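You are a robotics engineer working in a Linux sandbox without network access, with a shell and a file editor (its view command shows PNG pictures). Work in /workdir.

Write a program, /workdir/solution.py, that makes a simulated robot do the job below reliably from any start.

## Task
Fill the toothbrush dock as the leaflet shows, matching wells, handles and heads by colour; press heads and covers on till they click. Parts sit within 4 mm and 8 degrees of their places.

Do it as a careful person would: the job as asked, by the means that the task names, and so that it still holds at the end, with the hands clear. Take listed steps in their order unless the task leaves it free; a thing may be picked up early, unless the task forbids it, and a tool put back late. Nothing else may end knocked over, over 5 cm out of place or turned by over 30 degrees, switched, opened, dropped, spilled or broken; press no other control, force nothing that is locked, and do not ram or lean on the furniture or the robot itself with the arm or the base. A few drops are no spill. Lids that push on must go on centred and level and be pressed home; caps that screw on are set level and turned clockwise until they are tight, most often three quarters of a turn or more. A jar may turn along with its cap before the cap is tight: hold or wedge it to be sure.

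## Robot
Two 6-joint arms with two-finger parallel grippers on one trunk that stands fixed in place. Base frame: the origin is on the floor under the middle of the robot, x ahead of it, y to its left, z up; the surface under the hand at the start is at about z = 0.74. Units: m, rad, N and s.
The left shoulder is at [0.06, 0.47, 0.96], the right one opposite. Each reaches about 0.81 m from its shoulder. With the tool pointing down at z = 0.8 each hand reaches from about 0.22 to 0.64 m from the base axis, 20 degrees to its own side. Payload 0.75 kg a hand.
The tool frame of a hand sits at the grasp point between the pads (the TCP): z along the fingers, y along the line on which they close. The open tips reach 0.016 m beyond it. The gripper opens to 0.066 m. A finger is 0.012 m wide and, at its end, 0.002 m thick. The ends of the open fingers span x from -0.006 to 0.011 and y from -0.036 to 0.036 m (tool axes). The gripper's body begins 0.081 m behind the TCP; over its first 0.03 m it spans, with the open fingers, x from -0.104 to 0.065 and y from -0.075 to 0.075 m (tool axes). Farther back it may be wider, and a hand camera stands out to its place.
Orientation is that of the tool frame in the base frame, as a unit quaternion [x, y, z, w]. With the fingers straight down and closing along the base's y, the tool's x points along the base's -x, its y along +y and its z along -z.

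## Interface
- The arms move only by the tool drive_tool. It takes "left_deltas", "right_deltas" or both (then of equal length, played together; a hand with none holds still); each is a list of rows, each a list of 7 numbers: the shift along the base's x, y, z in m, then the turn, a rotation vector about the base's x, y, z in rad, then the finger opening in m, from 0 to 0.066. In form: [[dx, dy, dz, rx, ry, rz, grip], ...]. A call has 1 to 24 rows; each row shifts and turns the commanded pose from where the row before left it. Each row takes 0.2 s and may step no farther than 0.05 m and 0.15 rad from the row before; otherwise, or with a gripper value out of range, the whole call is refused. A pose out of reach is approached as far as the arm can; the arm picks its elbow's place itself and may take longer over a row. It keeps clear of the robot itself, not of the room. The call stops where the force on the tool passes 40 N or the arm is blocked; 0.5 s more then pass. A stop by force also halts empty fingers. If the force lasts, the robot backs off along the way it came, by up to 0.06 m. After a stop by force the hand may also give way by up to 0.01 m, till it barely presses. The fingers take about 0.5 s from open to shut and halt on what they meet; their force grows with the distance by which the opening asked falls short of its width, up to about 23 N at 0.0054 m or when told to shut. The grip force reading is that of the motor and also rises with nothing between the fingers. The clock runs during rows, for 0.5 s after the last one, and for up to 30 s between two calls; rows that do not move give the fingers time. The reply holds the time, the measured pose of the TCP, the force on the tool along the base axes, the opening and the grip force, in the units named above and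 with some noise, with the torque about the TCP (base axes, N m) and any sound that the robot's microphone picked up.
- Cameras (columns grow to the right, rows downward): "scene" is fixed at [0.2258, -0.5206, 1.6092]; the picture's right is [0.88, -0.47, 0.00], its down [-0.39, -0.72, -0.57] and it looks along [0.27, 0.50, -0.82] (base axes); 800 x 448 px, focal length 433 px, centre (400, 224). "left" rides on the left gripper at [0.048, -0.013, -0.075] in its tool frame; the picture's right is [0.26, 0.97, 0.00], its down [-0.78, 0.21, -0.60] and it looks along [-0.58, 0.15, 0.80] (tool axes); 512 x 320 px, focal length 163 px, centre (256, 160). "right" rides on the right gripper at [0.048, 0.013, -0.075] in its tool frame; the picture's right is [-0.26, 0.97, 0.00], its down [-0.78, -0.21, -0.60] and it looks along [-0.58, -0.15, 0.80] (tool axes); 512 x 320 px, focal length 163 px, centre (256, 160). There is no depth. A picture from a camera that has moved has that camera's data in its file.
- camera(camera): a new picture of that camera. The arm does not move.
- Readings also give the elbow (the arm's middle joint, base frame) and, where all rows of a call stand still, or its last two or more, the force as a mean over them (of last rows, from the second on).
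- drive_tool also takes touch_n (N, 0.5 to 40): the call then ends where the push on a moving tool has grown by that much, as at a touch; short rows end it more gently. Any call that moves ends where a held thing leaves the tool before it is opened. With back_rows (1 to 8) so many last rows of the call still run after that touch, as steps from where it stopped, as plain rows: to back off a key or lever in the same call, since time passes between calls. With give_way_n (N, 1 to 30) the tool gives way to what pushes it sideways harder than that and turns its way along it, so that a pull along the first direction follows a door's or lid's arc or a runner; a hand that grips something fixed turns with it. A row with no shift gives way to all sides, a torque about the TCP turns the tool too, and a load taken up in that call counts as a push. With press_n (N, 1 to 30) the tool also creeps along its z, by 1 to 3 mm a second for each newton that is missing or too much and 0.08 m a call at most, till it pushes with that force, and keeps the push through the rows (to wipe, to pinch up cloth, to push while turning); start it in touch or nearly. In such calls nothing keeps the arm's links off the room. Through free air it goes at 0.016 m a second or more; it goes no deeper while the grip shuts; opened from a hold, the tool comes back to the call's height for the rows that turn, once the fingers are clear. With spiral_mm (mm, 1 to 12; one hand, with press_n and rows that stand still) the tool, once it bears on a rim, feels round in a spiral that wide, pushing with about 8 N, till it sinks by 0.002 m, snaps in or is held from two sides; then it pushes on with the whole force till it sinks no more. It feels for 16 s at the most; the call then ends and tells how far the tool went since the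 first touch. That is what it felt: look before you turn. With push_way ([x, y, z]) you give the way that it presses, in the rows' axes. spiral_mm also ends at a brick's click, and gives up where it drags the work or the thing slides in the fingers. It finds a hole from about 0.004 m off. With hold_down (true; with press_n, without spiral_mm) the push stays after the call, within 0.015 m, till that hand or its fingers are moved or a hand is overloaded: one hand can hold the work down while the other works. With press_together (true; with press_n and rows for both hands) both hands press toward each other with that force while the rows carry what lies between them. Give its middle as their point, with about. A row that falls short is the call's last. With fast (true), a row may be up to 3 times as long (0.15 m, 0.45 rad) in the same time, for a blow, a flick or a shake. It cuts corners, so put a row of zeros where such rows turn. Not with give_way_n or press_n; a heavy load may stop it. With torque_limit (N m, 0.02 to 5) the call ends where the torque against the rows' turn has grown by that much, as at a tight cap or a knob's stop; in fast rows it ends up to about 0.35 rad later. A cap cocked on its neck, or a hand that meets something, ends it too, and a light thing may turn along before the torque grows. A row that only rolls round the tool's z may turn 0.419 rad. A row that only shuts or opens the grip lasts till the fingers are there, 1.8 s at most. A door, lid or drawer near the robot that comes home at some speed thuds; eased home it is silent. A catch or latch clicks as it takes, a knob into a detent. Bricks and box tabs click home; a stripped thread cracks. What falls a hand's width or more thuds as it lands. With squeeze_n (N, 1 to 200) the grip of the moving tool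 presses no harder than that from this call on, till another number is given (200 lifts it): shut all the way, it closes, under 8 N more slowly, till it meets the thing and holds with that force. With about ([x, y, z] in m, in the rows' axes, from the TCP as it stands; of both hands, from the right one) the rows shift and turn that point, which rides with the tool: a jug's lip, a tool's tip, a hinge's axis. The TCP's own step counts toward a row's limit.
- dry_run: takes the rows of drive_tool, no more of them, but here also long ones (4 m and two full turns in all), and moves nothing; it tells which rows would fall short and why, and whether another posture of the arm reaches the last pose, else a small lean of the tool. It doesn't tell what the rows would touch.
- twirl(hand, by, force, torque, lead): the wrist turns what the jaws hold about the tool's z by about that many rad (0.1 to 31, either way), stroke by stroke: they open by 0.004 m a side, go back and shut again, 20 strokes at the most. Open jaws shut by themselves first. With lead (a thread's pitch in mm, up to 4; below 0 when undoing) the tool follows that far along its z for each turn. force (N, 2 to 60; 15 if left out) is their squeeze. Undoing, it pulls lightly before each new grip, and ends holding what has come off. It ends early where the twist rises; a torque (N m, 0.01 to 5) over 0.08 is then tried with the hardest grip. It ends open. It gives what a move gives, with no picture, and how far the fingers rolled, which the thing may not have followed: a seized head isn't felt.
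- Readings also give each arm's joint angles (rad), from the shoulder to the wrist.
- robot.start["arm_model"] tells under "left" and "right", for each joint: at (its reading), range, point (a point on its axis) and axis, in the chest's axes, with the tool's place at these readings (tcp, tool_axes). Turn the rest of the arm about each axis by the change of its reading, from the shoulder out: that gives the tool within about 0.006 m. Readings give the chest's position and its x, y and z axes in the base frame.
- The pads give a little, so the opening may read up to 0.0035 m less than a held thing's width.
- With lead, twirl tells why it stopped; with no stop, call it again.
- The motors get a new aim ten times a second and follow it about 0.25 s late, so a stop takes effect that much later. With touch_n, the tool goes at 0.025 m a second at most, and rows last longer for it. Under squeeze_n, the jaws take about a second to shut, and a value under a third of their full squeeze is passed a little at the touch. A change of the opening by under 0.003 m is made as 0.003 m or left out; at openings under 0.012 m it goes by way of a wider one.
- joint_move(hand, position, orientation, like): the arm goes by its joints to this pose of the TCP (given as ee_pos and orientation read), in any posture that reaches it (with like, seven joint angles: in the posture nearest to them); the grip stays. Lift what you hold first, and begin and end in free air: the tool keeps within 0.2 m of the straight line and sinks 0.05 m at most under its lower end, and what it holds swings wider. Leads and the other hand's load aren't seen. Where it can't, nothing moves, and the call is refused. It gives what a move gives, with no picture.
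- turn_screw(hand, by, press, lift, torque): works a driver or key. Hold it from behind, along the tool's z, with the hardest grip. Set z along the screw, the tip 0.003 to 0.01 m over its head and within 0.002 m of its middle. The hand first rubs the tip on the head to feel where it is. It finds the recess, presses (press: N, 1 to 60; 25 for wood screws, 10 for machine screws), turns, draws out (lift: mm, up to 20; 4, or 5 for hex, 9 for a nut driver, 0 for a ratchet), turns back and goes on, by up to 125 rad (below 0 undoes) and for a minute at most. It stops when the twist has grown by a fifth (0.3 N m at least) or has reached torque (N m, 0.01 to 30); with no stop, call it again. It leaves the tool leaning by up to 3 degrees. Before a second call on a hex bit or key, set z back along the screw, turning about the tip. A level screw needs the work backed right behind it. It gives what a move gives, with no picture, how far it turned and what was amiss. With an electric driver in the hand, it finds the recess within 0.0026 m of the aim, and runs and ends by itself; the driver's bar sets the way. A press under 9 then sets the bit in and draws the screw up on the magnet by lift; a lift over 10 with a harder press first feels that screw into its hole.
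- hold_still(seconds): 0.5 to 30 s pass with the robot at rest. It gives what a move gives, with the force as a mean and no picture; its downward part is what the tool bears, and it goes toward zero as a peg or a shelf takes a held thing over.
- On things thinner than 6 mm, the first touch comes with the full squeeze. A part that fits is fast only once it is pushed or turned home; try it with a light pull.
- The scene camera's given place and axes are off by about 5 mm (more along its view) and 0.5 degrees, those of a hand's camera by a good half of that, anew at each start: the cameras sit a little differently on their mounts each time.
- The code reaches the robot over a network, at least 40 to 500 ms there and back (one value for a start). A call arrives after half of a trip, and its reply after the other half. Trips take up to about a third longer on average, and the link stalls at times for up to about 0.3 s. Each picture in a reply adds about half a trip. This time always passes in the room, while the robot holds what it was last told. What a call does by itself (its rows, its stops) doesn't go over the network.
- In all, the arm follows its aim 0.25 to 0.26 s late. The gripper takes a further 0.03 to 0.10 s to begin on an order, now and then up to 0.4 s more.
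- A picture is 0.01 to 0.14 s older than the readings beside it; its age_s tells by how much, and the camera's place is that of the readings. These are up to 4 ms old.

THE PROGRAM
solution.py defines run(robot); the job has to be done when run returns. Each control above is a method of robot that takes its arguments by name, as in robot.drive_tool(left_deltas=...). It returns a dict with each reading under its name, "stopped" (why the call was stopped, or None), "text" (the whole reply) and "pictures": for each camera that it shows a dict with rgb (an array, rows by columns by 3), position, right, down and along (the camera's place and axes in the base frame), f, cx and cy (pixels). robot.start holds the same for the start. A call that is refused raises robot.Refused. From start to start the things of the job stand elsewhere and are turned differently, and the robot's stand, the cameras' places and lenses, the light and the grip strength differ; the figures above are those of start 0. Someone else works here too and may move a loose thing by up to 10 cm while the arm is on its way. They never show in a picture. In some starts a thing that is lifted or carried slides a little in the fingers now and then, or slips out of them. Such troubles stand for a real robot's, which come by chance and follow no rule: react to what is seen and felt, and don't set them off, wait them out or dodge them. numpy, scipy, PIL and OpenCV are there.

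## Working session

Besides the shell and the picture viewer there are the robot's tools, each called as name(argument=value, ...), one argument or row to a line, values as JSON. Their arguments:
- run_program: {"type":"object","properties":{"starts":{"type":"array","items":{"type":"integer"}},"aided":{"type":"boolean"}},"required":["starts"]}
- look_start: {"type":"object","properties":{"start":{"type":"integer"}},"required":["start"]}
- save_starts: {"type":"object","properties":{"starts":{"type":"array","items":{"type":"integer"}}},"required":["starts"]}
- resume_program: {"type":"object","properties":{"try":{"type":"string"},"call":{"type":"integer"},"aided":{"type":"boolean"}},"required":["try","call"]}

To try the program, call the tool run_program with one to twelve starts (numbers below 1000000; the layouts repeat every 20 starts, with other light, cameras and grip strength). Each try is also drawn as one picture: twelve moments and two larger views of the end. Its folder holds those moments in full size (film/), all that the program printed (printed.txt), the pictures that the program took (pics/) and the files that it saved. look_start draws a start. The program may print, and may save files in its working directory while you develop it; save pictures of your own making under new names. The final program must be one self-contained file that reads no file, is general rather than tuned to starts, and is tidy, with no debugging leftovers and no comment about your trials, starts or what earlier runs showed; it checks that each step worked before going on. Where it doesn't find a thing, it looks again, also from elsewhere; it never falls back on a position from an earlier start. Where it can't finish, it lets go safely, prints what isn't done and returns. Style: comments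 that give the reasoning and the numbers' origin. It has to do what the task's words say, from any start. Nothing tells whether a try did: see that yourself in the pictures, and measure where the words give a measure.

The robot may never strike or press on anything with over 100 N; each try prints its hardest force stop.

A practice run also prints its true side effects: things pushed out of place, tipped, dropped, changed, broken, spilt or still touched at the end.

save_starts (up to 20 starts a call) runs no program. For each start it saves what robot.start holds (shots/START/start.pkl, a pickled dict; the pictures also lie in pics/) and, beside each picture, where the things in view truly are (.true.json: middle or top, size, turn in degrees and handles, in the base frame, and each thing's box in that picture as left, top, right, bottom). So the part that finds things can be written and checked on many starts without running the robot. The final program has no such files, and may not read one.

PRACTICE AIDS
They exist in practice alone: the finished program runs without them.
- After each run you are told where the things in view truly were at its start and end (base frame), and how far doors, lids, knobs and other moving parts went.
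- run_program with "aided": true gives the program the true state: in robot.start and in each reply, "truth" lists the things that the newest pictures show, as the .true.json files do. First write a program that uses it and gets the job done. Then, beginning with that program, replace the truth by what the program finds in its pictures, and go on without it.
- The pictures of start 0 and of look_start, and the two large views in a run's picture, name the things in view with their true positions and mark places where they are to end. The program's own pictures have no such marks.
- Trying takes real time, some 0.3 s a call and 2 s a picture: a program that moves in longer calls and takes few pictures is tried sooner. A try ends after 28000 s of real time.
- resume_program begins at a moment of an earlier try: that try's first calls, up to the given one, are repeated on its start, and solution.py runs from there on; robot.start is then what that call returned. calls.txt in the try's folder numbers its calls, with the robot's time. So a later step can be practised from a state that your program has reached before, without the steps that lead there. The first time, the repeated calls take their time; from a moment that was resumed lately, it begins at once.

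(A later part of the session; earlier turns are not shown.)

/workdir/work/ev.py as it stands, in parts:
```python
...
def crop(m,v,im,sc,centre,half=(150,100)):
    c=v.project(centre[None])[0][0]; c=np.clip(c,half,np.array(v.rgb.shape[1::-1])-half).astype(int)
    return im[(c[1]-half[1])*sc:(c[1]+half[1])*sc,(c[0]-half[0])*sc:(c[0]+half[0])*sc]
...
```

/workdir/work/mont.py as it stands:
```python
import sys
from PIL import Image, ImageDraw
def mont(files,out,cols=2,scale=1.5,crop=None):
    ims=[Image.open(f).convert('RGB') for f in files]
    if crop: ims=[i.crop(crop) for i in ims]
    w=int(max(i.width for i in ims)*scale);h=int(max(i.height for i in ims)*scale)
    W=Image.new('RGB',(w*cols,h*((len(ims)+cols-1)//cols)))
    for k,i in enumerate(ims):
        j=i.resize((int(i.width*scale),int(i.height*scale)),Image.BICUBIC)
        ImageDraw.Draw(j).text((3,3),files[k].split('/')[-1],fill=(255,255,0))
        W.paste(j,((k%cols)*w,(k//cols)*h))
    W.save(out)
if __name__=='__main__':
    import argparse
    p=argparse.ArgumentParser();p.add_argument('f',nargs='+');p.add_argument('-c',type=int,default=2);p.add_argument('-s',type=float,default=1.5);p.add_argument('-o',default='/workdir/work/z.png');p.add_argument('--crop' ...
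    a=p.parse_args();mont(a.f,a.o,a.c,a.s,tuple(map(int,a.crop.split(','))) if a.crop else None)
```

View /workdir/work/z2.png

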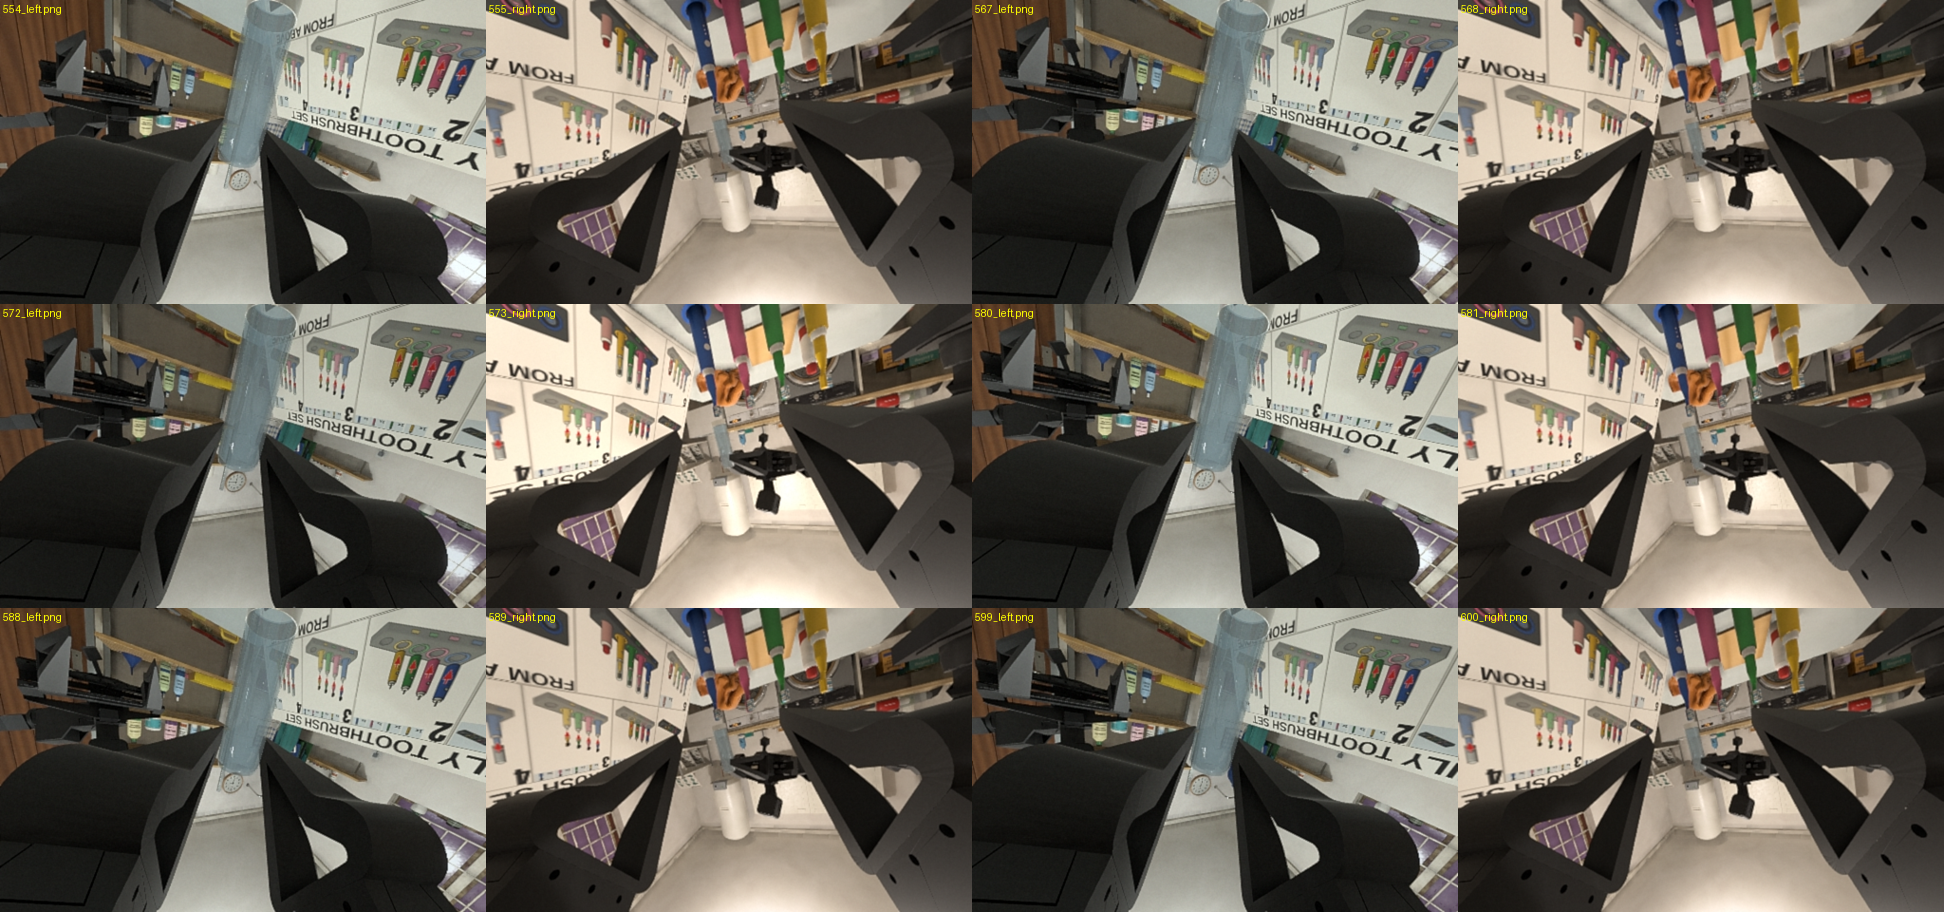

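run_program(
  starts=[2001,2003,2004,2006,2008,2009,2010,2011,2005,2013,2023,2028],
  aided=false,
)

```text
start 2001: the program ran to its end; ended at 1345 s after 630 calls; force stops 0; side effects: none; picture: runs/033_start2001/film.png
truly, at the start (base frame, m): toothbrush dock middle [0.514, 0.008, 0.758], turned 37.0 degrees; blue toothbrush handle middle [0.551, 0.297, 0.817], turned -86.0 degrees; pink toothbrush handle middle [0.546, 0.369, 0.817], turned -86.0 degrees; green toothbrush handle middle [0.556, 0.225, 0.817], turned -86.0 degrees; yellow toothbrush handle middle [0.488, 0.256, 0.817], turned -86.0 degrees; toothpaste pump middle [0.488, 0.349, 0.811], turned -50.0 degrees; blue brush head middle [0.487, -0.241, 0.782], turned -87.0 degrees; brush cover middle [0.411, -0.329, 0.753], turned -154.0 degrees; pink brush head middle [0.492, -0.341, 0.782], turned -87.0 degrees; brush cover middle [0.557, -0.421, 0.753], turned 71.0 degrees; green brush head middle [0.485, -0.191, 0.782], turned -87.0 degrees; brush cover middle [0.446, -0.452, 0.753], turned -121.0 degrees; yellow brush head middle [0.49, -0.291, 0.782], turned -87.0 degrees; brush cover middle [0.341, -0.228, 0.753], turned -156.0 degrees; brush head board middle [0.52, -0.264, 0.749], turned -87.0 degrees
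truly, at the end (base frame, m): toothbrush dock middle [0.514, 0.008, 0.758], turned 37.0 degrees; blue toothbrush handle middle [0.421, -0.061, 0.821], turned -139.0 degrees; pink toothbrush handle middle [0.466, -0.027, 0.821], turned -62.0 degrees; green toothbrush handle middle [0.51, 0.006, 0.821], turned -141.0 degrees; yellow toothbrush handle middle [0.553, 0.039, 0.821], turned -111.0 degrees; toothpaste pump middle [0.603, 0.077, 0.815], turned -83.0 degrees; blue brush head middle [0.421, -0.061, 0.907], turned -89.0 degrees; brush cover middle [0.466, -0.027, 0.906], turned 157.0 degrees; pink brush head middle [0.466, -0.027, 0.907], turned -85.0 degrees; brush cover middle [0.51, 0.006, 0.906], turned 175.0 degrees; green brush head middle [0.51, 0.006, 0.907], turned -22.0 degrees; brush cover middle [0.553, 0.039, 0.906], turned -136.0 degrees; yellow brush head middle [0.553, 0.039, 0.907], turned -67.0 degrees; brush cover middle [0.421, -0.061, 0.906], turned 81.0 degrees; handle board middle [0.518, 0.295, 0.744], turned -86.0 degrees
looking again, since the cover is not in the fingers
the dock is filled

start 2003: the program ran to its end; ended at 1495 s after 777 calls; force stops 0; side effects: none; picture: runs/033_start2003/film.png
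truly, at the start (base frame, m): toothbrush dock middle [0.589, 0.123, 0.758], turned -86.0 degrees; blue toothbrush handle middle [0.618, 0.415, 0.817], turned -88.0 degrees; pink toothbrush handle middle [0.615, 0.487, 0.817], turned -88.0 degrees; green toothbrush handle middle [0.621, 0.343, 0.817], turned -88.0 degrees; yellow toothbrush handle middle [0.554, 0.376, 0.817], turned -88.0 degrees; toothpaste pump middle [0.523, 0.428, 0.811], turned 90.0 degrees; blue brush head middle [0.538, -0.14, 0.782], turned -90.0 degrees; brush cover middle [0.477, -0.068, 0.753], turned 82.0 degrees; pink brush head middle [0.538, -0.24, 0.782], turned -90.0 degrees; brush cover middle [0.571, -0.304, 0.753], turned 30.0 degrees; green brush head middle [0.538, -0.09, 0.782], turned -90.0 degrees; brush cover middle [0.513, -0.301, 0.753], turned 28.0 degrees; yellow brush head middle [0.538, -0.19, 0.782], turned -90.0 degrees; brush cover middle [0.607, -0.04, 0.752], turned 93.0 degrees; brush head board middle [0.57, -0.165, 0.749], turned -90.0 degrees
truly, at the end (base frame, m): toothbrush dock middle [0.586, 0.147, 0.758], turned -86.0 degrees; blue toothbrush handle middle [0.578, 0.26, 0.821], turned -115.0 degrees; pink toothbrush handle middle [0.581, 0.206, 0.821], turned -95.0 degrees; green toothbrush handle middle [0.586, 0.151, 0.821], turned -122.0 degrees; yellow toothbrush handle middle [0.591, 0.097, 0.821], turned -172.0 degrees; toothpaste pump middle [0.594, 0.035, 0.815], turned 89.0 degrees; blue brush head middle [0.578, 0.26, 0.907], turned -51.0 degrees; brush cover middle [0.578, 0.26, 0.906], turned -167.0 degrees; pink brush head middle [0.581, 0.206, 0.907], turned -70.0 degrees; brush cover middle [0.581, 0.206, 0.906], turned -47.0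 degrees; green brush head middle [0.586, 0.151, 0.907], turned -105.0 degrees; brush cover middle [0.591, 0.097, 0.906], turned -117.0 degrees; yellow brush head middle [0.591, 0.097, 0.907], turned -50.0 degrees; brush cover middle [0.586, 0.151, 0.906], turned 1.0 degrees; handle board middle [0.585, 0.413, 0.744], turned -88.0 degrees
the dock is filled

start 2004: the program ran to its end; ended at 1219 s after 662 calls; force stops 0; side effects: none; picture: runs/033_start2004/film.png
truly, at the start (base frame, m): toothbrush dock middle [0.513, 0.062, 0.758], turned -157.0 degrees; blue toothbrush handle middle [0.564, 0.339, 0.817], turned -98.0 degrees; pink toothbrush handle middle [0.575, 0.411, 0.817], turned -98.0 degrees; green toothbrush handle middle [0.554, 0.268, 0.817], turned -98.0 degrees; yellow toothbrush handle middle [0.494, 0.313, 0.817], turned -98.0 degrees; toothpaste pump middle [0.575, 0.516, 0.757], turned -11.0 degrees; blue brush head middle [0.488, -0.19, 0.782], turned -90.0 degrees; brush cover middle [0.524, -0.053, 0.753], turned -94.0 degrees; pink brush head middle [0.488, -0.29, 0.782], turned -90.0 degrees; brush cover middle [0.474, -0.359, 0.753], turned -96.0 degrees; green brush head middle [0.488, -0.14, 0.782], turned -90.0 degrees; brush cover middle [0.552, -0.24, 0.79], turned -90.0 degrees; yellow brush head middle [0.488, -0.24, 0.782], turned -90.0 degrees; brush cover middle [0.529, -0.345, 0.757], turned -156.0 degrees; brush head board middle [0.52, -0.215, 0.749], turned -90.0 degrees; handle board middle [0.532, 0.344, 0.744], turned -98.0 degrees
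truly, at the end (base frame, m): toothbrush dock middle [0.513, 0.062, 0.758], turned -157.0 degrees; blue toothbrush handle middle [0.62, 0.107, 0.821], turned -43.0 degrees; pink toothbrush handle middle [0.569, 0.085, 0.821], turned -122.0 degrees; green toothbrush handle middle [0.517, 0.065, 0.821], turned -120.0 degrees; yellow toothbrush handle middle [0.466, 0.043, 0.821], turned -116.0 degrees; toothpaste pump middle [0.41, 0.019, 0.815], turned -110.0 degrees; blue brush head middle [0.62, 0.107, 0.907], turned 1.0 degrees; brush cover middle [0.466, 0.043, 0.906], turned 21.0 degrees; pink brush head middle [0.569, 0.085, 0.907], turned -49.0 degrees; brush cover middle [0.517, 0.065, 0.906], turned 172.0 degrees; green brush head middle [0.517, 0.065, 0.907], turned -38.0 degrees; brush cover middle [0.569, 0.085, 0.906], turned -58.0 degrees; yellow brush head middle [0.466, 0.043, 0.907], turned -109.0 degrees; brush cover middle [0.62, 0.107, 0.906], turned -146.0 degrees; handle board middle [0.532, 0.344, 0.744], turned -98.0 degrees
looking again, since the cover is not where it was
the dock is filled

start 2006: the program ran to its end; ended at 1512 s after 748 calls; force stops 0; side effects: none; picture: runs/033_start2006/film.png
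truly, at the start (base frame, m): toothbrush dock middle [0.547, 0.049, 0.758], turned -141.0 degrees; blue toothbrush handle middle [0.542, 0.356, 0.817], turned -90.0 degrees; pink toothbrush handle middle [0.542, 0.428, 0.817], turned -90.0 degrees; green toothbrush handle middle [0.541, 0.284, 0.817], turned -90.0 degrees; yellow toothbrush handle middle [0.476, 0.32, 0.817], turned -90.0 degrees; toothpaste pump middle [0.455, 0.536, 0.757], turned -179.0 degrees; blue brush head middle [0.488, -0.19, 0.782], turned -90.0 degrees; brush cover middle [0.467, -0.33, 0.758], turned -141.0 degrees; pink brush head middle [0.488, -0.29, 0.782], turned -90.0 degrees; brush cover middle [0.528, -0.221, 0.76], turned 8.0 degrees; green brush head middle [0.488, -0.14, 0.782], turned -90.0 degrees; brush cover middle [0.426, -0.333, 0.753], turned 105.0 degrees; yellow brush head middle [0.488, -0.24, 0.782], turned -90.0 degrees; brush cover middle [0.527, -0.332, 0.759], turned -87.0 degrees; brush head board middle [0.52, -0.215, 0.749], turned -90.0 degrees
truly, at the end (base frame, m): toothbrush dock middle [0.547, 0.049, 0.758], turned -141.0 degrees; blue toothbrush handle middle [0.636, 0.12, 0.821], turned -50.0 degrees; pink toothbrush handle middle [0.594, 0.086, 0.821], turned -38.0 degrees; green toothbrush handle middle [0.551, 0.052, 0.821], turned -121.0 degrees; yellow toothbrush handle middle [0.509, 0.017, 0.821], turned -140.0 degrees; toothpaste pump middle [0.459, -0.022, 0.815], turned 129.0 degrees; blue brush head middle [0.636, 0.12, 0.907], turned -90.0 degrees; brush cover middle [0.551, 0.052, 0.906], turned -15.0 degrees; pink brush head middle [0.594, 0.086, 0.907], turned -177.0 degrees; brush cover middle [0.636, 0.12, 0.906], turned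 -35.0 degrees; green brush head middle [0.551, 0.052, 0.907], turned -47.0 degrees; brush cover middle [0.509, 0.017, 0.906], turned -57.0 degrees; yellow brush head middle [0.509, 0.017, 0.907], turned -34.0 degrees; brush cover middle [0.594, 0.086, 0.906], turned 174.0 degrees; handle board middle [0.509, 0.356, 0.744], turned -90.0 degrees
looking again, since the cover is not where it was
the dock is filled

start 2008: the program ran to its end; ended at 1479 s after 695 calls; force stops 0; side effects: none; picture: runs/033_start2008/film.png
truly, at the start (base frame, m): toothbrush dock middle [0.581, 0.009, 0.758], turned -92.0 degrees; blue toothbrush handle middle [0.612, 0.305, 0.817], turned -88.0 degrees; pink toothbrush handle middle [0.609, 0.377, 0.817], turned -88.0 degrees; green toothbrush handle middle [0.615, 0.233, 0.817], turned -88.0 degrees; yellow toothbrush handle middle [0.547, 0.266, 0.817], turned -88.0 degrees; toothpaste pump middle [0.441, 0.111, 0.757], turned -80.0 degrees; blue brush head middle [0.522, -0.238, 0.782], turned -87.0 degrees; brush cover middle [0.602, -0.381, 0.756], turned -101.0 degrees; pink brush head middle [0.527, -0.338, 0.782], turned -87.0 degrees; brush cover middle [0.378, -0.215, 0.753], turned 180.0 degrees; green brush head middle [0.519, -0.188, 0.782], turned -87.0 degrees; brush cover middle [0.541, -0.378, 0.757], turned -27.0 degrees; yellow brush head middle [0.524, -0.288, 0.782], turned -87.0 degrees; brush cover middle [0.4, -0.306, 0.753], turned 157.0 degrees; handle board middle [0.579, 0.304, 0.744], turned -88.0 degrees; brush head board middle [0.555, -0.261, 0.749], turned -87.0 degrees
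truly, at the end (base frame, m): toothbrush dock middle [0.581, 0.009, 0.758], turned -92.0 degrees; blue toothbrush handle middle [0.586, 0.124, 0.821], turned -116.0 degrees; pink toothbrush handle middle [0.583, 0.07, 0.821], turned -127.0 degrees; green toothbrush handle middle [0.58, 0.014, 0.821], turned -161.0 degrees; yellow toothbrush handle middle [0.578, -0.041, 0.821], turned -78.0 degrees; toothpaste pump middle [0.575, -0.103, 0.815], turned 89.0 degrees; blue brush head middle [0.586, 0.124, 0.907], turned -21.0 degrees; brush cover middle [0.583, 0.07, 0.906], turned -165.0 degrees; pink brush head middle [0.583, 0.07, 0.907], turned -86.0 degrees; brush cover middle [0.586, 0.124, 0.906], turned 23.0 degrees; green brush head middle [0.58, 0.014, 0.907], turned -62.0 degrees; brush cover middle [0.58, 0.014, 0.906], turned -125.0 degrees; yellow brush head middle [0.578, -0.041, 0.907], turned 12.0 degrees; brush cover middle [0.578, -0.041, 0.906], turned -83.0 degrees
the dock is filled

start 2009: the program ran to its end; ended at 1534 s after 725 calls; force stops 0; side effects: none; picture: runs/033_start2009/film.png
truly, at the start (base frame, m): toothbrush dock middle [0.607, 0.056, 0.758], turned -75.0 degrees; blue toothbrush handle middle [0.545, 0.361, 0.817], turned -87.0 degrees; pink toothbrush handle middle [0.542, 0.433, 0.817], turned -87.0 degrees; green toothbrush handle middle [0.548, 0.289, 0.817], turned -87.0 degrees; yellow toothbrush handle middle [0.48, 0.322, 0.817], turned -87.0 degrees; toothpaste pump middle [0.462, 0.267, 0.811], turned -40.0 degrees; blue brush head middle [0.488, -0.19, 0.782], turned -90.0 degrees; brush cover middle [0.424, -0.159, 0.757], turned 112.0 degrees; pink brush head middle [0.488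, -0.29, 0.782], turned -90.0 degrees; brush cover middle [0.445, -0.12, 0.759], turned 127.0 degrees; green brush head middle [0.488, -0.14, 0.782], turned -90.0 degrees; brush cover middle [0.558, -0.385, 0.753], turned 133.0 degrees; yellow brush head middle [0.488, -0.24, 0.782], turned -90.0 degrees; brush cover middle [0.468, -0.345, 0.753], turned -74.0 degrees; brush head board middle [0.52, -0.215, 0.749], turned -90.0 degrees; handle board middle [0.512, 0.359, 0.744], turned -87.0 degrees
truly, at the end (base frame, m): toothbrush dock middle [0.607, 0.056, 0.758], turned -75.0 degrees; blue toothbrush handle middle [0.577, 0.166, 0.821], turned -105.0 degrees; pink toothbrush handle middle [0.591, 0.115, 0.821], turned -96.0 degrees; green toothbrush handle middle [0.606, 0.061, 0.821], turned 158.0 degrees; yellow toothbrush handle middle [0.62, 0.009, 0.821], turned -78.0 degrees; toothpaste pump middle [0.636, -0.051, 0.815], turned -83.0 degrees; blue brush head middle [0.577, 0.166, 0.907], turned -38.0 degrees; brush cover middle [0.62, 0.009, 0.906], turned 132.0 degrees; pink brush head middle [0.591, 0.115, 0.907], turned -39.0 degrees; brush cover middle [0.606, 0.061, 0.906], turned -115.0 degrees; green brush head middle [0.606, 0.061, 0.907], turned -66.0 degrees; brush cover middle [0.577, 0.166, 0.906], turned -6.0 degrees; yellow brush head middle [0.62, 0.009, 0.907], turned -57.0 degrees; brush cover middle [0.591, 0.115, 0.906], turned -91.0 degrees; handle board middle [0.512, 0.359, 0.744], turned -87.0 degrees
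the dock is filled

start 2010: the program ran to its end; ended at 1565 s after 687 calls; force stops 0; side effects: none; picture: runs/033_start2010/film.png
truly, at the start (base frame, m): toothbrush dock middle [0.541, -0.078, 0.758], turned 9.0 degrees; blue toothbrush handle middle [0.616, 0.26, 0.817], turned -87.0 degrees; pink toothbrush handle middle [0.612, 0.332, 0.817], turned -87.0 degrees; green toothbrush handle middle [0.62, 0.188, 0.817], turned -87.0 degrees; yellow toothbrush handle middle [0.553, 0.22, 0.817], turned -87.0 degrees; toothpaste pump middle [0.522, 0.45, 0.757], turned 4.0 degrees; blue brush head middle [0.528, -0.289, 0.782], turned -85.0 degrees; brush cover middle [0.55, -0.141, 0.753], turned -86.0 degrees; pink brush head middle [0.538, -0.389, 0.782], turned -85.0 degrees; brush cover middle [0.468, -0.323, 0.753], turned -147.0 degrees; green brush head middle [0.524, -0.239, 0.782], turned -85.0 degrees; brush cover middle [0.597, -0.333, 0.79], turned -85.0 degrees; yellow brush head middle [0.533, -0.339, 0.782], turned -85.0 degrees; brush cover middle [0.624, -0.441, 0.757], turned -19.0 degrees; brush head board middle [0.562, -0.311, 0.749], turned -85.0 degrees
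truly, at the end (base frame, m): toothbrush dock middle [0.562, 0.019, 0.758], turned 11.0 degrees; blue toothbrush handle middle [0.451, -0.002, 0.821], turned -110.0 degrees; pink toothbrush handle middle [0.503, 0.008, 0.821], turned -116.0 degrees; green toothbrush handle middle [0.558, 0.018, 0.821], turned -119.0 degrees; yellow toothbrush handle middle [0.611, 0.028, 0.821], turned 157.0 degrees; toothpaste pump middle [0.673, 0.04, 0.815], turned -67.0 degrees; blue brush head middle [0.451, -0.002, 0.907], turned -79.0 degrees; brush cover middle [0.451, -0.002, 0.906], turned -78.0 degrees; pink brush head middle [0.503, 0.008, 0.907], turned 13.0 degrees; brush cover middle [0.503, 0.008, 0.906], turned -150.0 degrees; green brush head middle [0.558, 0.018, 0.907], turned -22.0 degrees; brush cover middle [0.558, 0.018, 0.906], turned -1.0 degrees; yellow brush head middle [0.611, 0.028, 0.907], turned -48.0 degrees; brush cover middle [0.611, 0.028, 0.906], turned -153.0 degrees
looking again, since the dock is not where it was
the dock is filled

start 2011: the program ran to its end; ended at 1245 s after 671 calls; force stops 0; side effects: none; picture: runs/033_start2011/film.png
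truly, at the start (base frame, m): toothbrush dock middle [0.528, 0.075, 0.758], turned -111.0 degrees; blue toothbrush handle middle [0.569, 0.37, 0.817], turned -85.0 degrees; pink toothbrush handle middle [0.562, 0.442, 0.817], turned -85.0 degrees; green toothbrush handle middle [0.576, 0.298, 0.817], turned -85.0 degrees; yellow toothbrush handle middle [0.507, 0.328, 0.817], turned -85.0 degrees; toothpaste pump middle [0.432, 0.464, 0.803], turned -48.0 degrees; blue brush head middle [0.488, -0.19, 0.782], turned -90.0 degrees; brush cover middle [0.357, -0.279, 0.753], turned 160.0 degrees; pink brush head middle [0.488, -0.29, 0.782], turned -90.0 degrees; brush cover middle [0.422, -0.164, 0.757], turned -118.0 degrees; green brush head middle [0.488, -0.14, 0.782], turned -90.0 degrees; brush cover middle [0.574, -0.339, 0.757], turned -40.0 degrees; yellow brush head middle [0.488, -0.24, 0.782], turned -90.0 degrees; brush cover middle [0.573, -0.202, 0.76], turned -174.0 degrees; brush head board middle [0.52, -0.215, 0.749], turned -90.0 degrees; handle board middle [0.536, 0.367, 0.744], turned -85.0 degrees
truly, at the end (base frame, m): toothbrush dock middle [0.528, 0.075, 0.758], turned -111.0 degrees; blue toothbrush handle middle [0.57, 0.182, 0.821], turned -131.0 degrees; pink toothbrush handle middle [0.55, 0.131, 0.821], turned -137.0 degrees; green toothbrush handle middle [0.529, 0.08, 0.821], turned -121.0 degrees; yellow toothbrush handle middle [0.509, 0.028, 0.821], turned -147.0 degrees; toothpaste pump middle [0.486, -0.029, 0.815], turned -55.0 degrees; blue brush head middle [0.57, 0.182, 0.907], turned -100.0 degrees; brush cover middle [0.57, 0.182, 0.906], turned -133.0 degrees; pink brush head middle [0.55, 0.131, 0.907], turned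 -92.0 degrees; brush cover middle [0.55, 0.131, 0.906], turned -34.0 degrees; green brush head middle [0.529, 0.08, 0.907], turned -41.0 degrees; brush cover middle [0.529, 0.08, 0.906], turned -101.0 degrees; yellow brush head middle [0.51, 0.028, 0.907], turned 8.0 degrees; brush cover middle [0.509, 0.028, 0.906], turned -124.0 degrees; handle board middle [0.536, 0.367, 0.744], turned -85.0 degrees
the dock is filled

start 2005: the program ran to its end; ended at 1828 s after 806 calls; force stops 0; side effects: none; picture: runs/033_start2005/film.png
truly, at the start (base frame, m): toothbrush dock middle [0.572, 0.071, 0.758], turned 163.0 degrees; blue toothbrush handle middle [0.6, 0.292, 0.817], turned -97.0 degrees; pink toothbrush handle middle [0.608, 0.364, 0.817], turned -97.0 degrees; green toothbrush handle middle [0.591, 0.221, 0.817], turned -97.0 degrees; yellow toothbrush handle middle [0.53, 0.264, 0.817], turned -97.0 degrees; toothpaste pump middle [0.478, 0.264, 0.803], turned 147.0 degrees; blue brush head middle [0.533, -0.243, 0.782], turned -90.0 degrees; brush cover middle [0.537, -0.08, 0.753], turned -118.0 degrees; pink brush head middle [0.534, -0.343, 0.782], turned -90.0 degrees; brush cover middle [0.531, -0.423, 0.753], turned 2.0 degrees; green brush head middle [0.533, -0.193, 0.782], turned -90.0 degrees; brush cover middle [0.574, -0.395, 0.757], turned -150.0 degrees; yellow brush head middle [0.534, -0.293, 0.782], turned -90.0 degrees; brush cover middle [0.476, -0.336, 0.758], turned 99.0 degrees; brush head board middle [0.566, -0.267, 0.749], turned -90.0 degrees; handle board middle [0.567, 0.296, 0.744], turned -97.0 degrees
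truly, at the end (base frame, m): toothbrush dock middle [0.539, 0.059, 0.758], turned 171.0 degrees; blue toothbrush handle middle [0.653, 0.039, 0.821], turned -93.0 degrees; pink toothbrush handle middle [0.597, 0.049, 0.821], turned -90.0 degrees; green toothbrush handle middle [0.543, 0.059, 0.821], turned -130.0 degrees; yellow toothbrush handle middle [0.489, 0.068, 0.821], turned -125.0 degrees; toothpaste pump middle [0.429, 0.078, 0.815], turned 119.0 degrees; blue brush head middle [0.653, 0.039, 0.907], turned -157.0 degrees; brush cover middle [0.489, 0.068, 0.906], turned -90.0 degrees; pink brush head middle [0.597, 0.049, 0.907], turned -52.0 degrees; brush cover middle [0.543, 0.059, 0.906], turned 128.0 degrees; green brush head middle [0.543, 0.059, 0.907], turned -31.0 degrees; brush cover middle [0.653, 0.039, 0.906], turned 144.0 degrees; yellow brush head middle [0.489, 0.068, 0.907], turned -142.0 degrees; brush cover middle [0.597, 0.049, 0.906], turned 53.0 degrees
looking again, since the blue handle is not where it was
looking again, since the right arm fell short: stopped in row 4 (right hand): the held thing left the tool; the commanded pose is now the measured one
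the dock is filled

start 2013: the program ran to its end; ended at 1391 s after 739 calls; force stops 0; side effects: none; picture: runs/033_start2013/film.png
truly, at the start (base frame, m): toothbrush dock middle [0.584, 0.091, 0.758], turned -15.0 degrees; blue toothbrush handle middle [0.606, 0.367, 0.817], turned -90.0 degrees; pink toothbrush handle middle [0.606, 0.439, 0.817], turned -90.0 degrees; green toothbrush handle middle [0.606, 0.295, 0.817], turned -90.0 degrees; yellow toothbrush handle middle [0.54, 0.331, 0.817], turned -90.0 degrees; toothpaste pump middle [0.481, 0.262, 0.803], turned -17.0 degrees; blue brush head middle [0.537, -0.193, 0.782], turned -91.0 degrees; brush cover middle [0.599, -0.093, 0.753], turned 173.0 degrees; pink brush head middle [0.534, -0.293, 0.782], turned -91.0 degrees; brush cover middle [0.581, -0.354, 0.753], turned -141.0 degrees; green brush head middle [0.538, -0.143, 0.782], turned -91.0 degrees; brush cover middle [0.628, -0.242, 0.761], turned 5.0 degrees; yellow brush head middle [0.535, -0.243, 0.782], turned -91.0 degrees; brush cover middle [0.534, -0.35, 0.753], turned -148.0 degrees; brush head board middle [0.568, -0.219, 0.749], turned -91.0 degrees
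truly, at the end (base frame, m): toothbrush dock middle [0.549, 0.079, 0.758], turned -7.0 degrees; blue toothbrush handle middle [0.434, 0.093, 0.821], turned -122.0 degrees; pink toothbrush handle middle [0.489, 0.088, 0.821], turned -141.0 degrees; green toothbrush handle middle [0.545, 0.08, 0.821], turned -117.0 degrees; yellow toothbrush handle middle [0.599, 0.073, 0.821], turned -44.0 degrees; toothpaste pump middle [0.66, 0.066, 0.815], turned -60.0 degrees; blue brush head middle [0.434, 0.093, 0.907], turned -115.0 degrees; brush cover middle [0.599, 0.073, 0.906], turned -162.0 degrees; pink brush head middle [0.489, 0.088, 0.907], turned -19.0 degrees; brush cover middle [0.489, 0.088, 0.906], turned -110.0 degrees; green brush head middle [0.545, 0.08, 0.907], turned -40.0 degrees; brush cover middle [0.545, 0.08, 0.906], turned -112.0 degrees; yellow brush head middle [0.599, 0.073, 0.907], turned -116.0 degrees; brush cover middle [0.434, 0.093, 0.906], turned -119.0 degrees; handle board middle [0.573, 0.367, 0.744], turned -90.0 degrees
looking again, since the right hand cannot reach
looking again, since the right arm fell short: stopped in row 12 (right hand): the held thing left the tool; the commanded pose is now the measured one
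the dock is filled

start 2023: the program ran to its end; ended at 1875 s after 865 calls; force stops 0; side effects: none; picture: runs/033_start2023/film.png
truly, at the start (base frame, m): toothbrush dock middle [0.589, 0.123, 0.758], turned -86.0 degrees; blue toothbrush handle middle [0.618, 0.415, 0.817], turned -88.0 degrees; pink toothbrush handle middle [0.615, 0.487, 0.817], turned -88.0 degrees; green toothbrush handle middle [0.621, 0.343, 0.817], turned -88.0 degrees; yellow toothbrush handle middle [0.554, 0.376, 0.817], turned -88.0 degrees; toothpaste pump middle [0.523, 0.428, 0.811], turned 90.0 degrees; blue brush head middle [0.538, -0.14, 0.782], turned -90.0 degrees; brush cover middle [0.477, -0.068, 0.753], turned 82.0 degrees; pink brush head middle [0.538, -0.24, 0.782], turned -90.0 degrees; brush cover middle [0.571, -0.304, 0.753], turned 30.0 degrees; green brush head middle [0.538, -0.09, 0.782], turned -90.0 degrees; brush cover middle [0.513, -0.301, 0.753], turned 28.0 degrees; yellow brush head middle [0.538, -0.19, 0.782], turned -90.0 degrees; brush cover middle [0.607, -0.04, 0.752], turned 93.0 degrees; brush head board middle [0.57, -0.165, 0.749], turned -90.0 degrees
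truly, at the end (base frame, m): toothbrush dock middle [0.587, 0.152, 0.758], turned -86.0 degrees; blue toothbrush handle middle [0.579, 0.266, 0.821], turned -115.0 degrees; pink toothbrush handle middle [0.582, 0.213, 0.821], turned -105.0 degrees; green toothbrush handle middle [0.586, 0.157, 0.821], turned -113.0 degrees; yellow toothbrush handle middle [0.591, 0.102, 0.821], turned -169.0 degrees; toothpaste pump middle [0.595, 0.039, 0.815], turned 94.0 degrees; blue brush head middle [0.579, 0.266, 0.907], turned 56.0 degrees; brush cover middle [0.591, 0.102, 0.906], turned 165.0 degrees; pink brush head middle [0.582, 0.213, 0.907], turned -19.0 degrees; brush cover middle [0.582, 0.213, 0.906], turned -152.0 degrees; green brush head middle [0.586, 0.157, 0.907], turned 74.0 degrees; brush cover middle [0.586, 0.157, 0.906], turned -73.0 degrees; yellow brush head middle [0.591, 0.102, 0.907], turned -50.0 degrees; brush cover middle [0.579, 0.266, 0.906], turned -8.0 degrees; handle board middle [0.585, 0.413, 0.744], turned -88.0 degrees
looking again, since the cover is not where it was
looking again, since the right arm fell short: stopped in row 17 (right hand): the held thing left the tool; the commanded pose is now the measured one
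the dock is filled

start 2028: the program ran to its end; ended at 1895 s after 862 calls; force stops 0; side effects: none; picture: runs/033_start2028/film.png
truly, at the start (base frame, m): toothbrush dock middle [0.581, 0.009, 0.758], turned -92.0 degrees; blue toothbrush handle middle [0.612, 0.305, 0.817], turned -88.0 degrees; pink toothbrush handle middle [0.609, 0.377, 0.817], turned -88.0 degrees; green toothbrush handle middle [0.615, 0.233, 0.817], turned -88.0 degrees; yellow toothbrush handle middle [0.547, 0.266, 0.817], turned -88.0 degrees; toothpaste pump middle [0.441, 0.111, 0.757], turned -80.0 degrees; blue brush head middle [0.522, -0.238, 0.782], turned -87.0 degrees; brush cover middle [0.602, -0.381, 0.756], turned -101.0 degrees; pink brush head middle [0.527, -0.338, 0.782], turned -87.0 degrees; brush cover middle [0.378, -0.215, 0.753], turned 180.0 degrees; green brush head middle [0.519, -0.188, 0.782], turned -87.0 degrees; brush cover middle [0.541, -0.378, 0.757], turned -27.0 degrees; yellow brush head middle [0.524, -0.288, 0.782], turned -87.0 degrees; brush cover middle [0.4, -0.306, 0.753], turned 157.0 degrees
truly, at the end (base frame, m): toothbrush dock middle [0.581, 0.009, 0.758], turned -93.0 degrees; blue toothbrush handle middle [0.585, 0.124, 0.821], turned -98.0 degrees; pink toothbrush handle middle [0.584, 0.069, 0.821], turned -130.0 degrees; green toothbrush handle middle [0.581, 0.014, 0.821], turned -168.0 degrees; yellow toothbrush handle middle [0.578, -0.041, 0.821], turned -81.0 degrees; toothpaste pump middle [0.576, -0.103, 0.815], turned -22.0 degrees; blue brush head middle [0.585, 0.124, 0.907], turned 23.0 degrees; brush cover middle [0.585, 0.124, 0.906], turned -72.0 degrees; pink brush head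 middle [0.584, 0.069, 0.907], turned -69.0 degrees; brush cover middle [0.578, -0.041, 0.906], turned 24.0 degrees; green brush head middle [0.581, 0.014, 0.907], turned -19.0 degrees; brush cover middle [0.581, 0.014, 0.906], turned -28.0 degrees; yellow brush head middle [0.578, -0.041, 0.907], turned 13.0 degrees; brush cover middle [0.584, 0.069, 0.906], turned -117.0 degrees
looking again, since the cover is not where it was
looking again, since the cover is not where it was
looking again, since the cover does not go in
the dock is filled
```

```bash
cd /workdir
cat > work/tours.py <<'E'
"""Print, for each tour of a run, the scene pictures just before and at its start."""
import sys,glob,os
for run in sys.argv[1:]:
    f=sorted(os.path.basename(p) for p in glob.glob(run+'/pics/*.png'))
    out=[]
    for i,n in enumerate(f):
        if 'scene' in n and i+3<len(f) and all('left' in m for m in f[i+1:i+4]):
            prev=[m for m in f[:i] if 'scene' in m][-1:]
            out.append((prev[0][:3] if prev else '-',n[:3]))
    print(run,out)
E
python3 work/tours.py runs/033_start20{01,04,05,06,10,13,23,28} runs/032_start14{12,14}
```

```text
runs/033_start2001 [('000', '006'), ('503', '514'), ('616', '622')]
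runs/033_start2004 [('000', '006'), ('211', '218'), ('650', '655')]
runs/033_start2005 [('000', '007'), ('059', '083'), ('129', '133'), ('385', '393'), ('799', '804')]
runs/033_start2006 [('000', '007'), ('564', '567'), ('736', '741')]
runs/033_start2010 [('000', '006'), ('102', '108'), ('676', '681')]
runs/033_start2013 [('000', '006'), ('056', '080'), ('461', '466'), ('466', '511'), ('729', '734')]
runs/033_start2023 [('000', '007'), ('058', '083'), ('341', '345'), ('481', '491'), ('858', '863')]
runs/033_start2028 [('000', '006'), ('235', '239'), ('607', '611'), ('707', '719'), ('853', '858')]
runs/032_start1412 [('000', '006'), ('469', '473'), ('573', '578')]
runs/032_start1414 [('000', '006'), ('074', '081'), ('594', '599')]
```

```bash
cd /workdir; R=runs/033_start; python3 work/mont.py ${R}2001/pics/50{2_right,3_scene}.png ${R}2001/pics/514_scene.png ${R}2010/pics/006_scene.png ${R}2010/pics/{102,108}_scene.png ${R}2005/pics/{385,393}_scene.png ${R}2013/pics/{466,511}_scene.png ${R}2023/pics/{481,491}_scene.png -c 3 -s 0.8 -o work/z1.png; ls ${R}2010/pics/*scene.png | head -8 | sed 's/.*\///' | tr '\n' ' '
```

```text
000_scene.png 006_scene.png 057_scene.png 069_scene.png 081_scene.png 088_scene.png 102_scene.png 108_scene.png 
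```

View /workdir/work/z1.png

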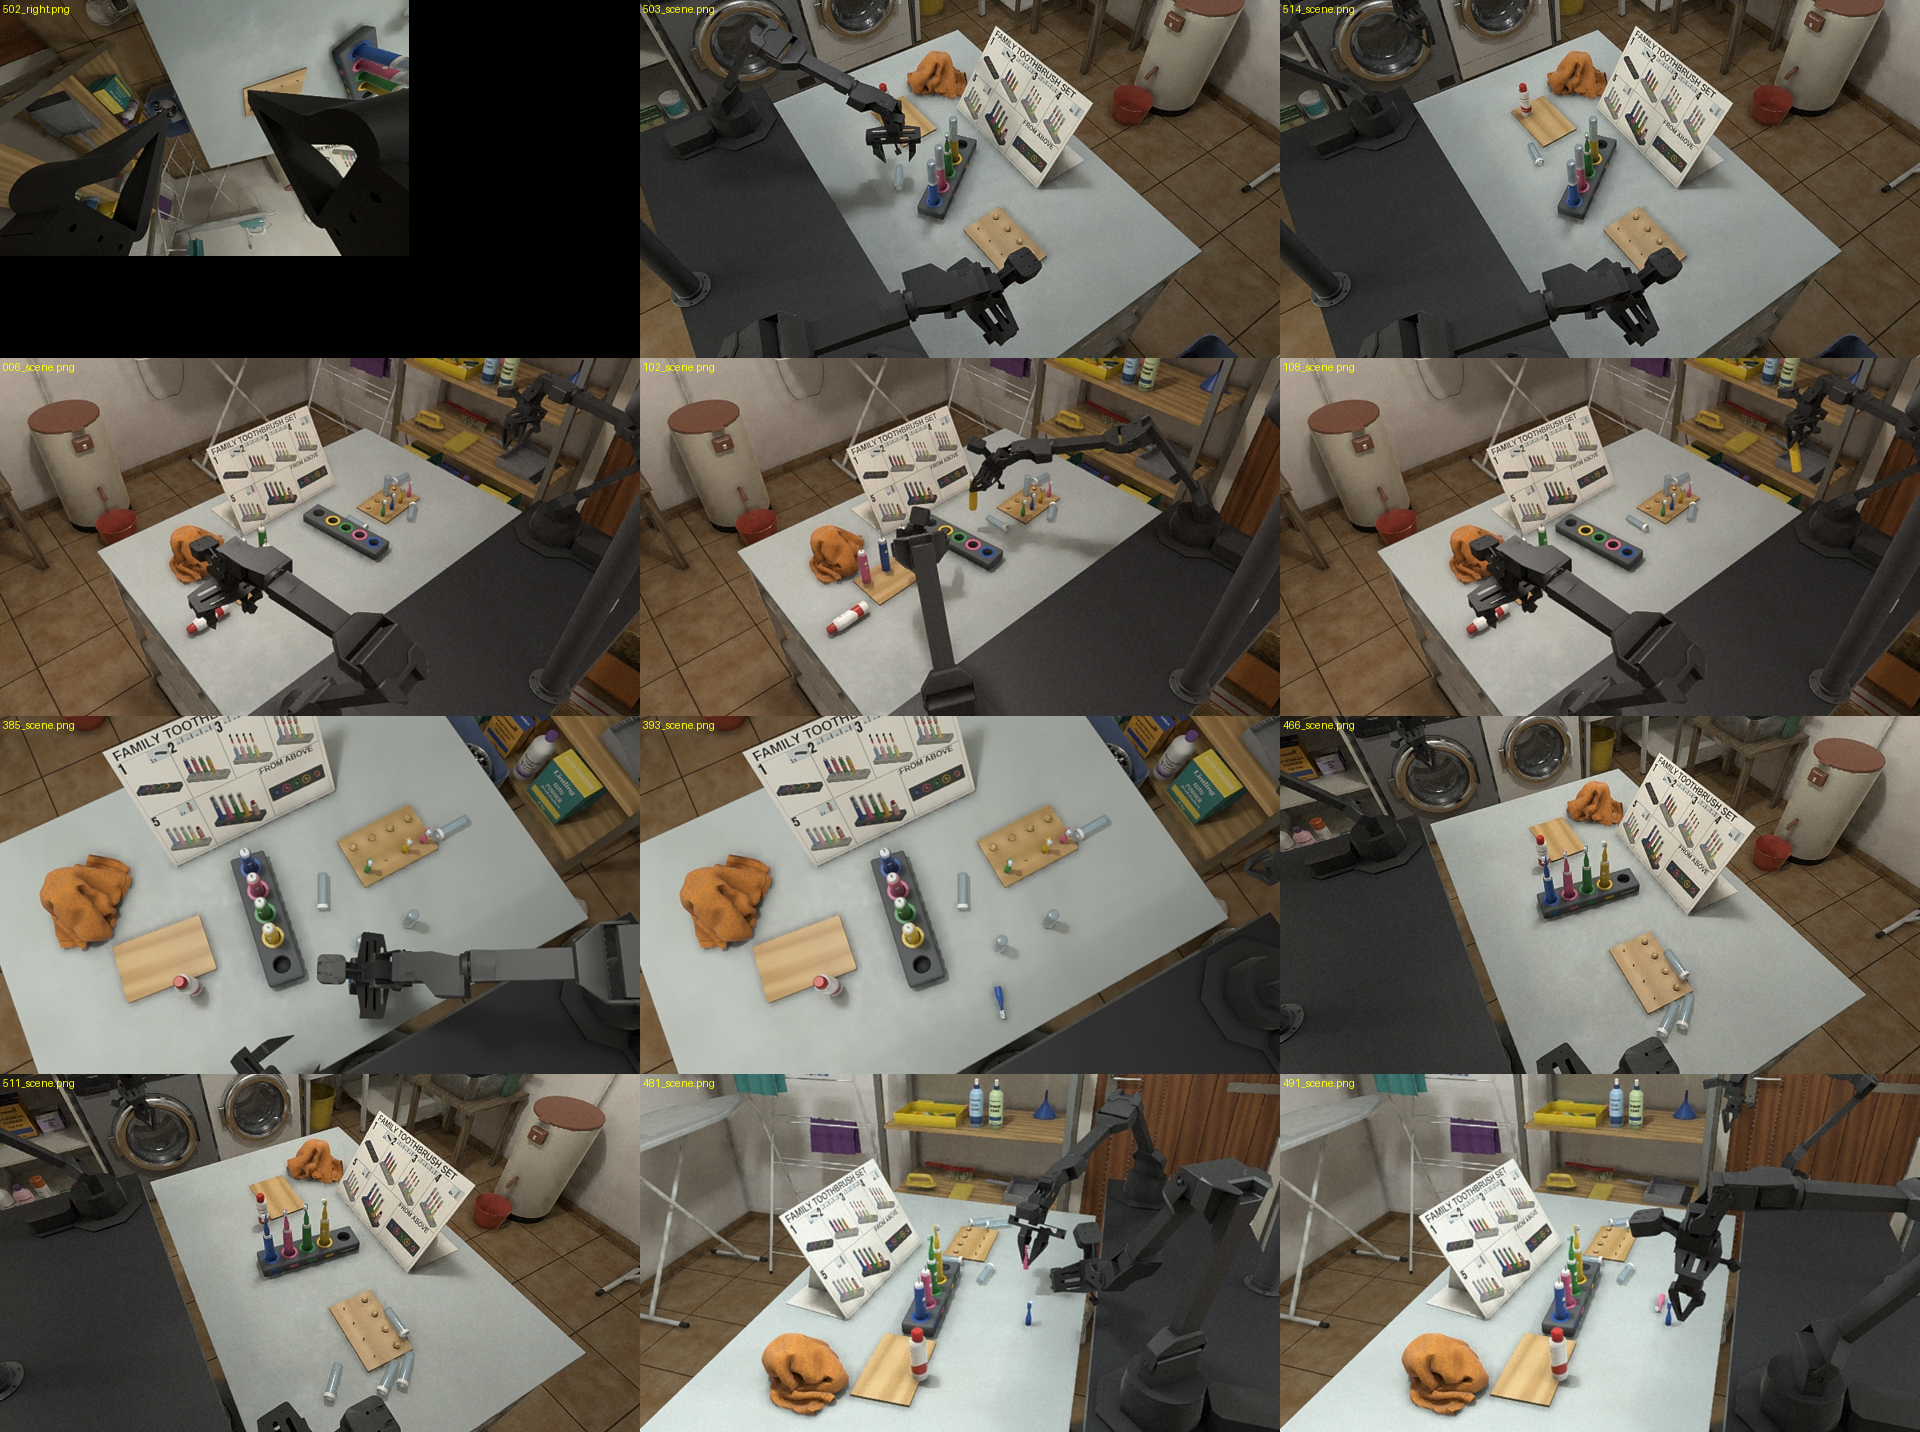

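```bash
cd /workdir; R=runs/033_start2001; ls $R/pics | grep png | awk -F_ '$1>=470 && $1<=520' | tr '\n' ' '; echo; awk '$1>=476 && $1<=512' $R/calls.txt | tr '\n' ';'; echo; python3 - <<'E'
from PIL import Image
import glob
R='/workdir/runs/033_start2001/pics/'
f=sorted(glob.glob(R+'*scene.png'))
f=[x for x in f if 480<=int(x.split('/')[-1][:3])<=514]
print([x[-13:] for x in f])
z=Image.new('RGB',(1800,1140))
for i,x in enumerate(f[-3:]): z.paste(Image.open(x).convert('RGB').crop((260,120,460,300)).resize((600,540),Image.BICUBIC),(600*i,0))
g=sorted(glob.glob(R+'*left.png')); g=[x for x in g if 495<=int(x.split('/')[-1][:3])<=503]
print([x[-13:] for x in g])
for i,x in enumerate(g[-2:]): z.paste(Image.open(x).convert('RGB').resize((900,562),Image.BICUBIC),(900*i,560))
z.save('/workdir/work/z1.png')
E
```

```text
470_right.png 471_scene.png 474_left.png 475_right.png 476_scene.png 484_left.png 485_right.png 486_scene.png 494_left.png 495_right.png 496_scene.png 501_left.png 502_right.png 503_scene.png 514_scene.png 516_left.png 518_left.png 520_left.png 
476 999.4 s camera;477 1001.1 s drive_tool;478 1004.0 s drive_tool;479 1005.2 s drive_tool;480 1006.4 s drive_tool;481 1007.6 s drive_tool;482 1010.2 s drive_tool;483 1011.5 s drive_tool;484 1017.1 s drive_tool;485 1018.4 s drive_tool;486 1020.2 s drive_tool;487 1020.5 s camera;488 1025.1 s drive_tool;489 1025.4 s camera;490 1028.8 s drive_tool;491 1029.1 s camera;492 1033.1 s drive_tool;493 1033.4 s camera;494 1036.6 s drive_tool;495 1036.9 s camera;496 1042.7 s drive_tool;497 1044.7 s drive_tool;498 1045.0 s camera;499 1050.2 s drive_tool;500 1050.5 s camera;501 1055.9 s drive_tool;502 1060.8 s drive_tool;503 1061.1 s camera;504 1064.3 s drive_tool;505 1064.6 s camera;506 1068.4 s drive_tool;507 1068.7 s camera;508 1071.7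 s drive_tool;509 1072.0 s camera;510 1075.2 s drive_tool;511 1075.5 s camera;512 1078.9 s drive_tool;
['486_scene.png', '496_scene.png', '503_scene.png', '514_scene.png']
['/501_left.png']
```

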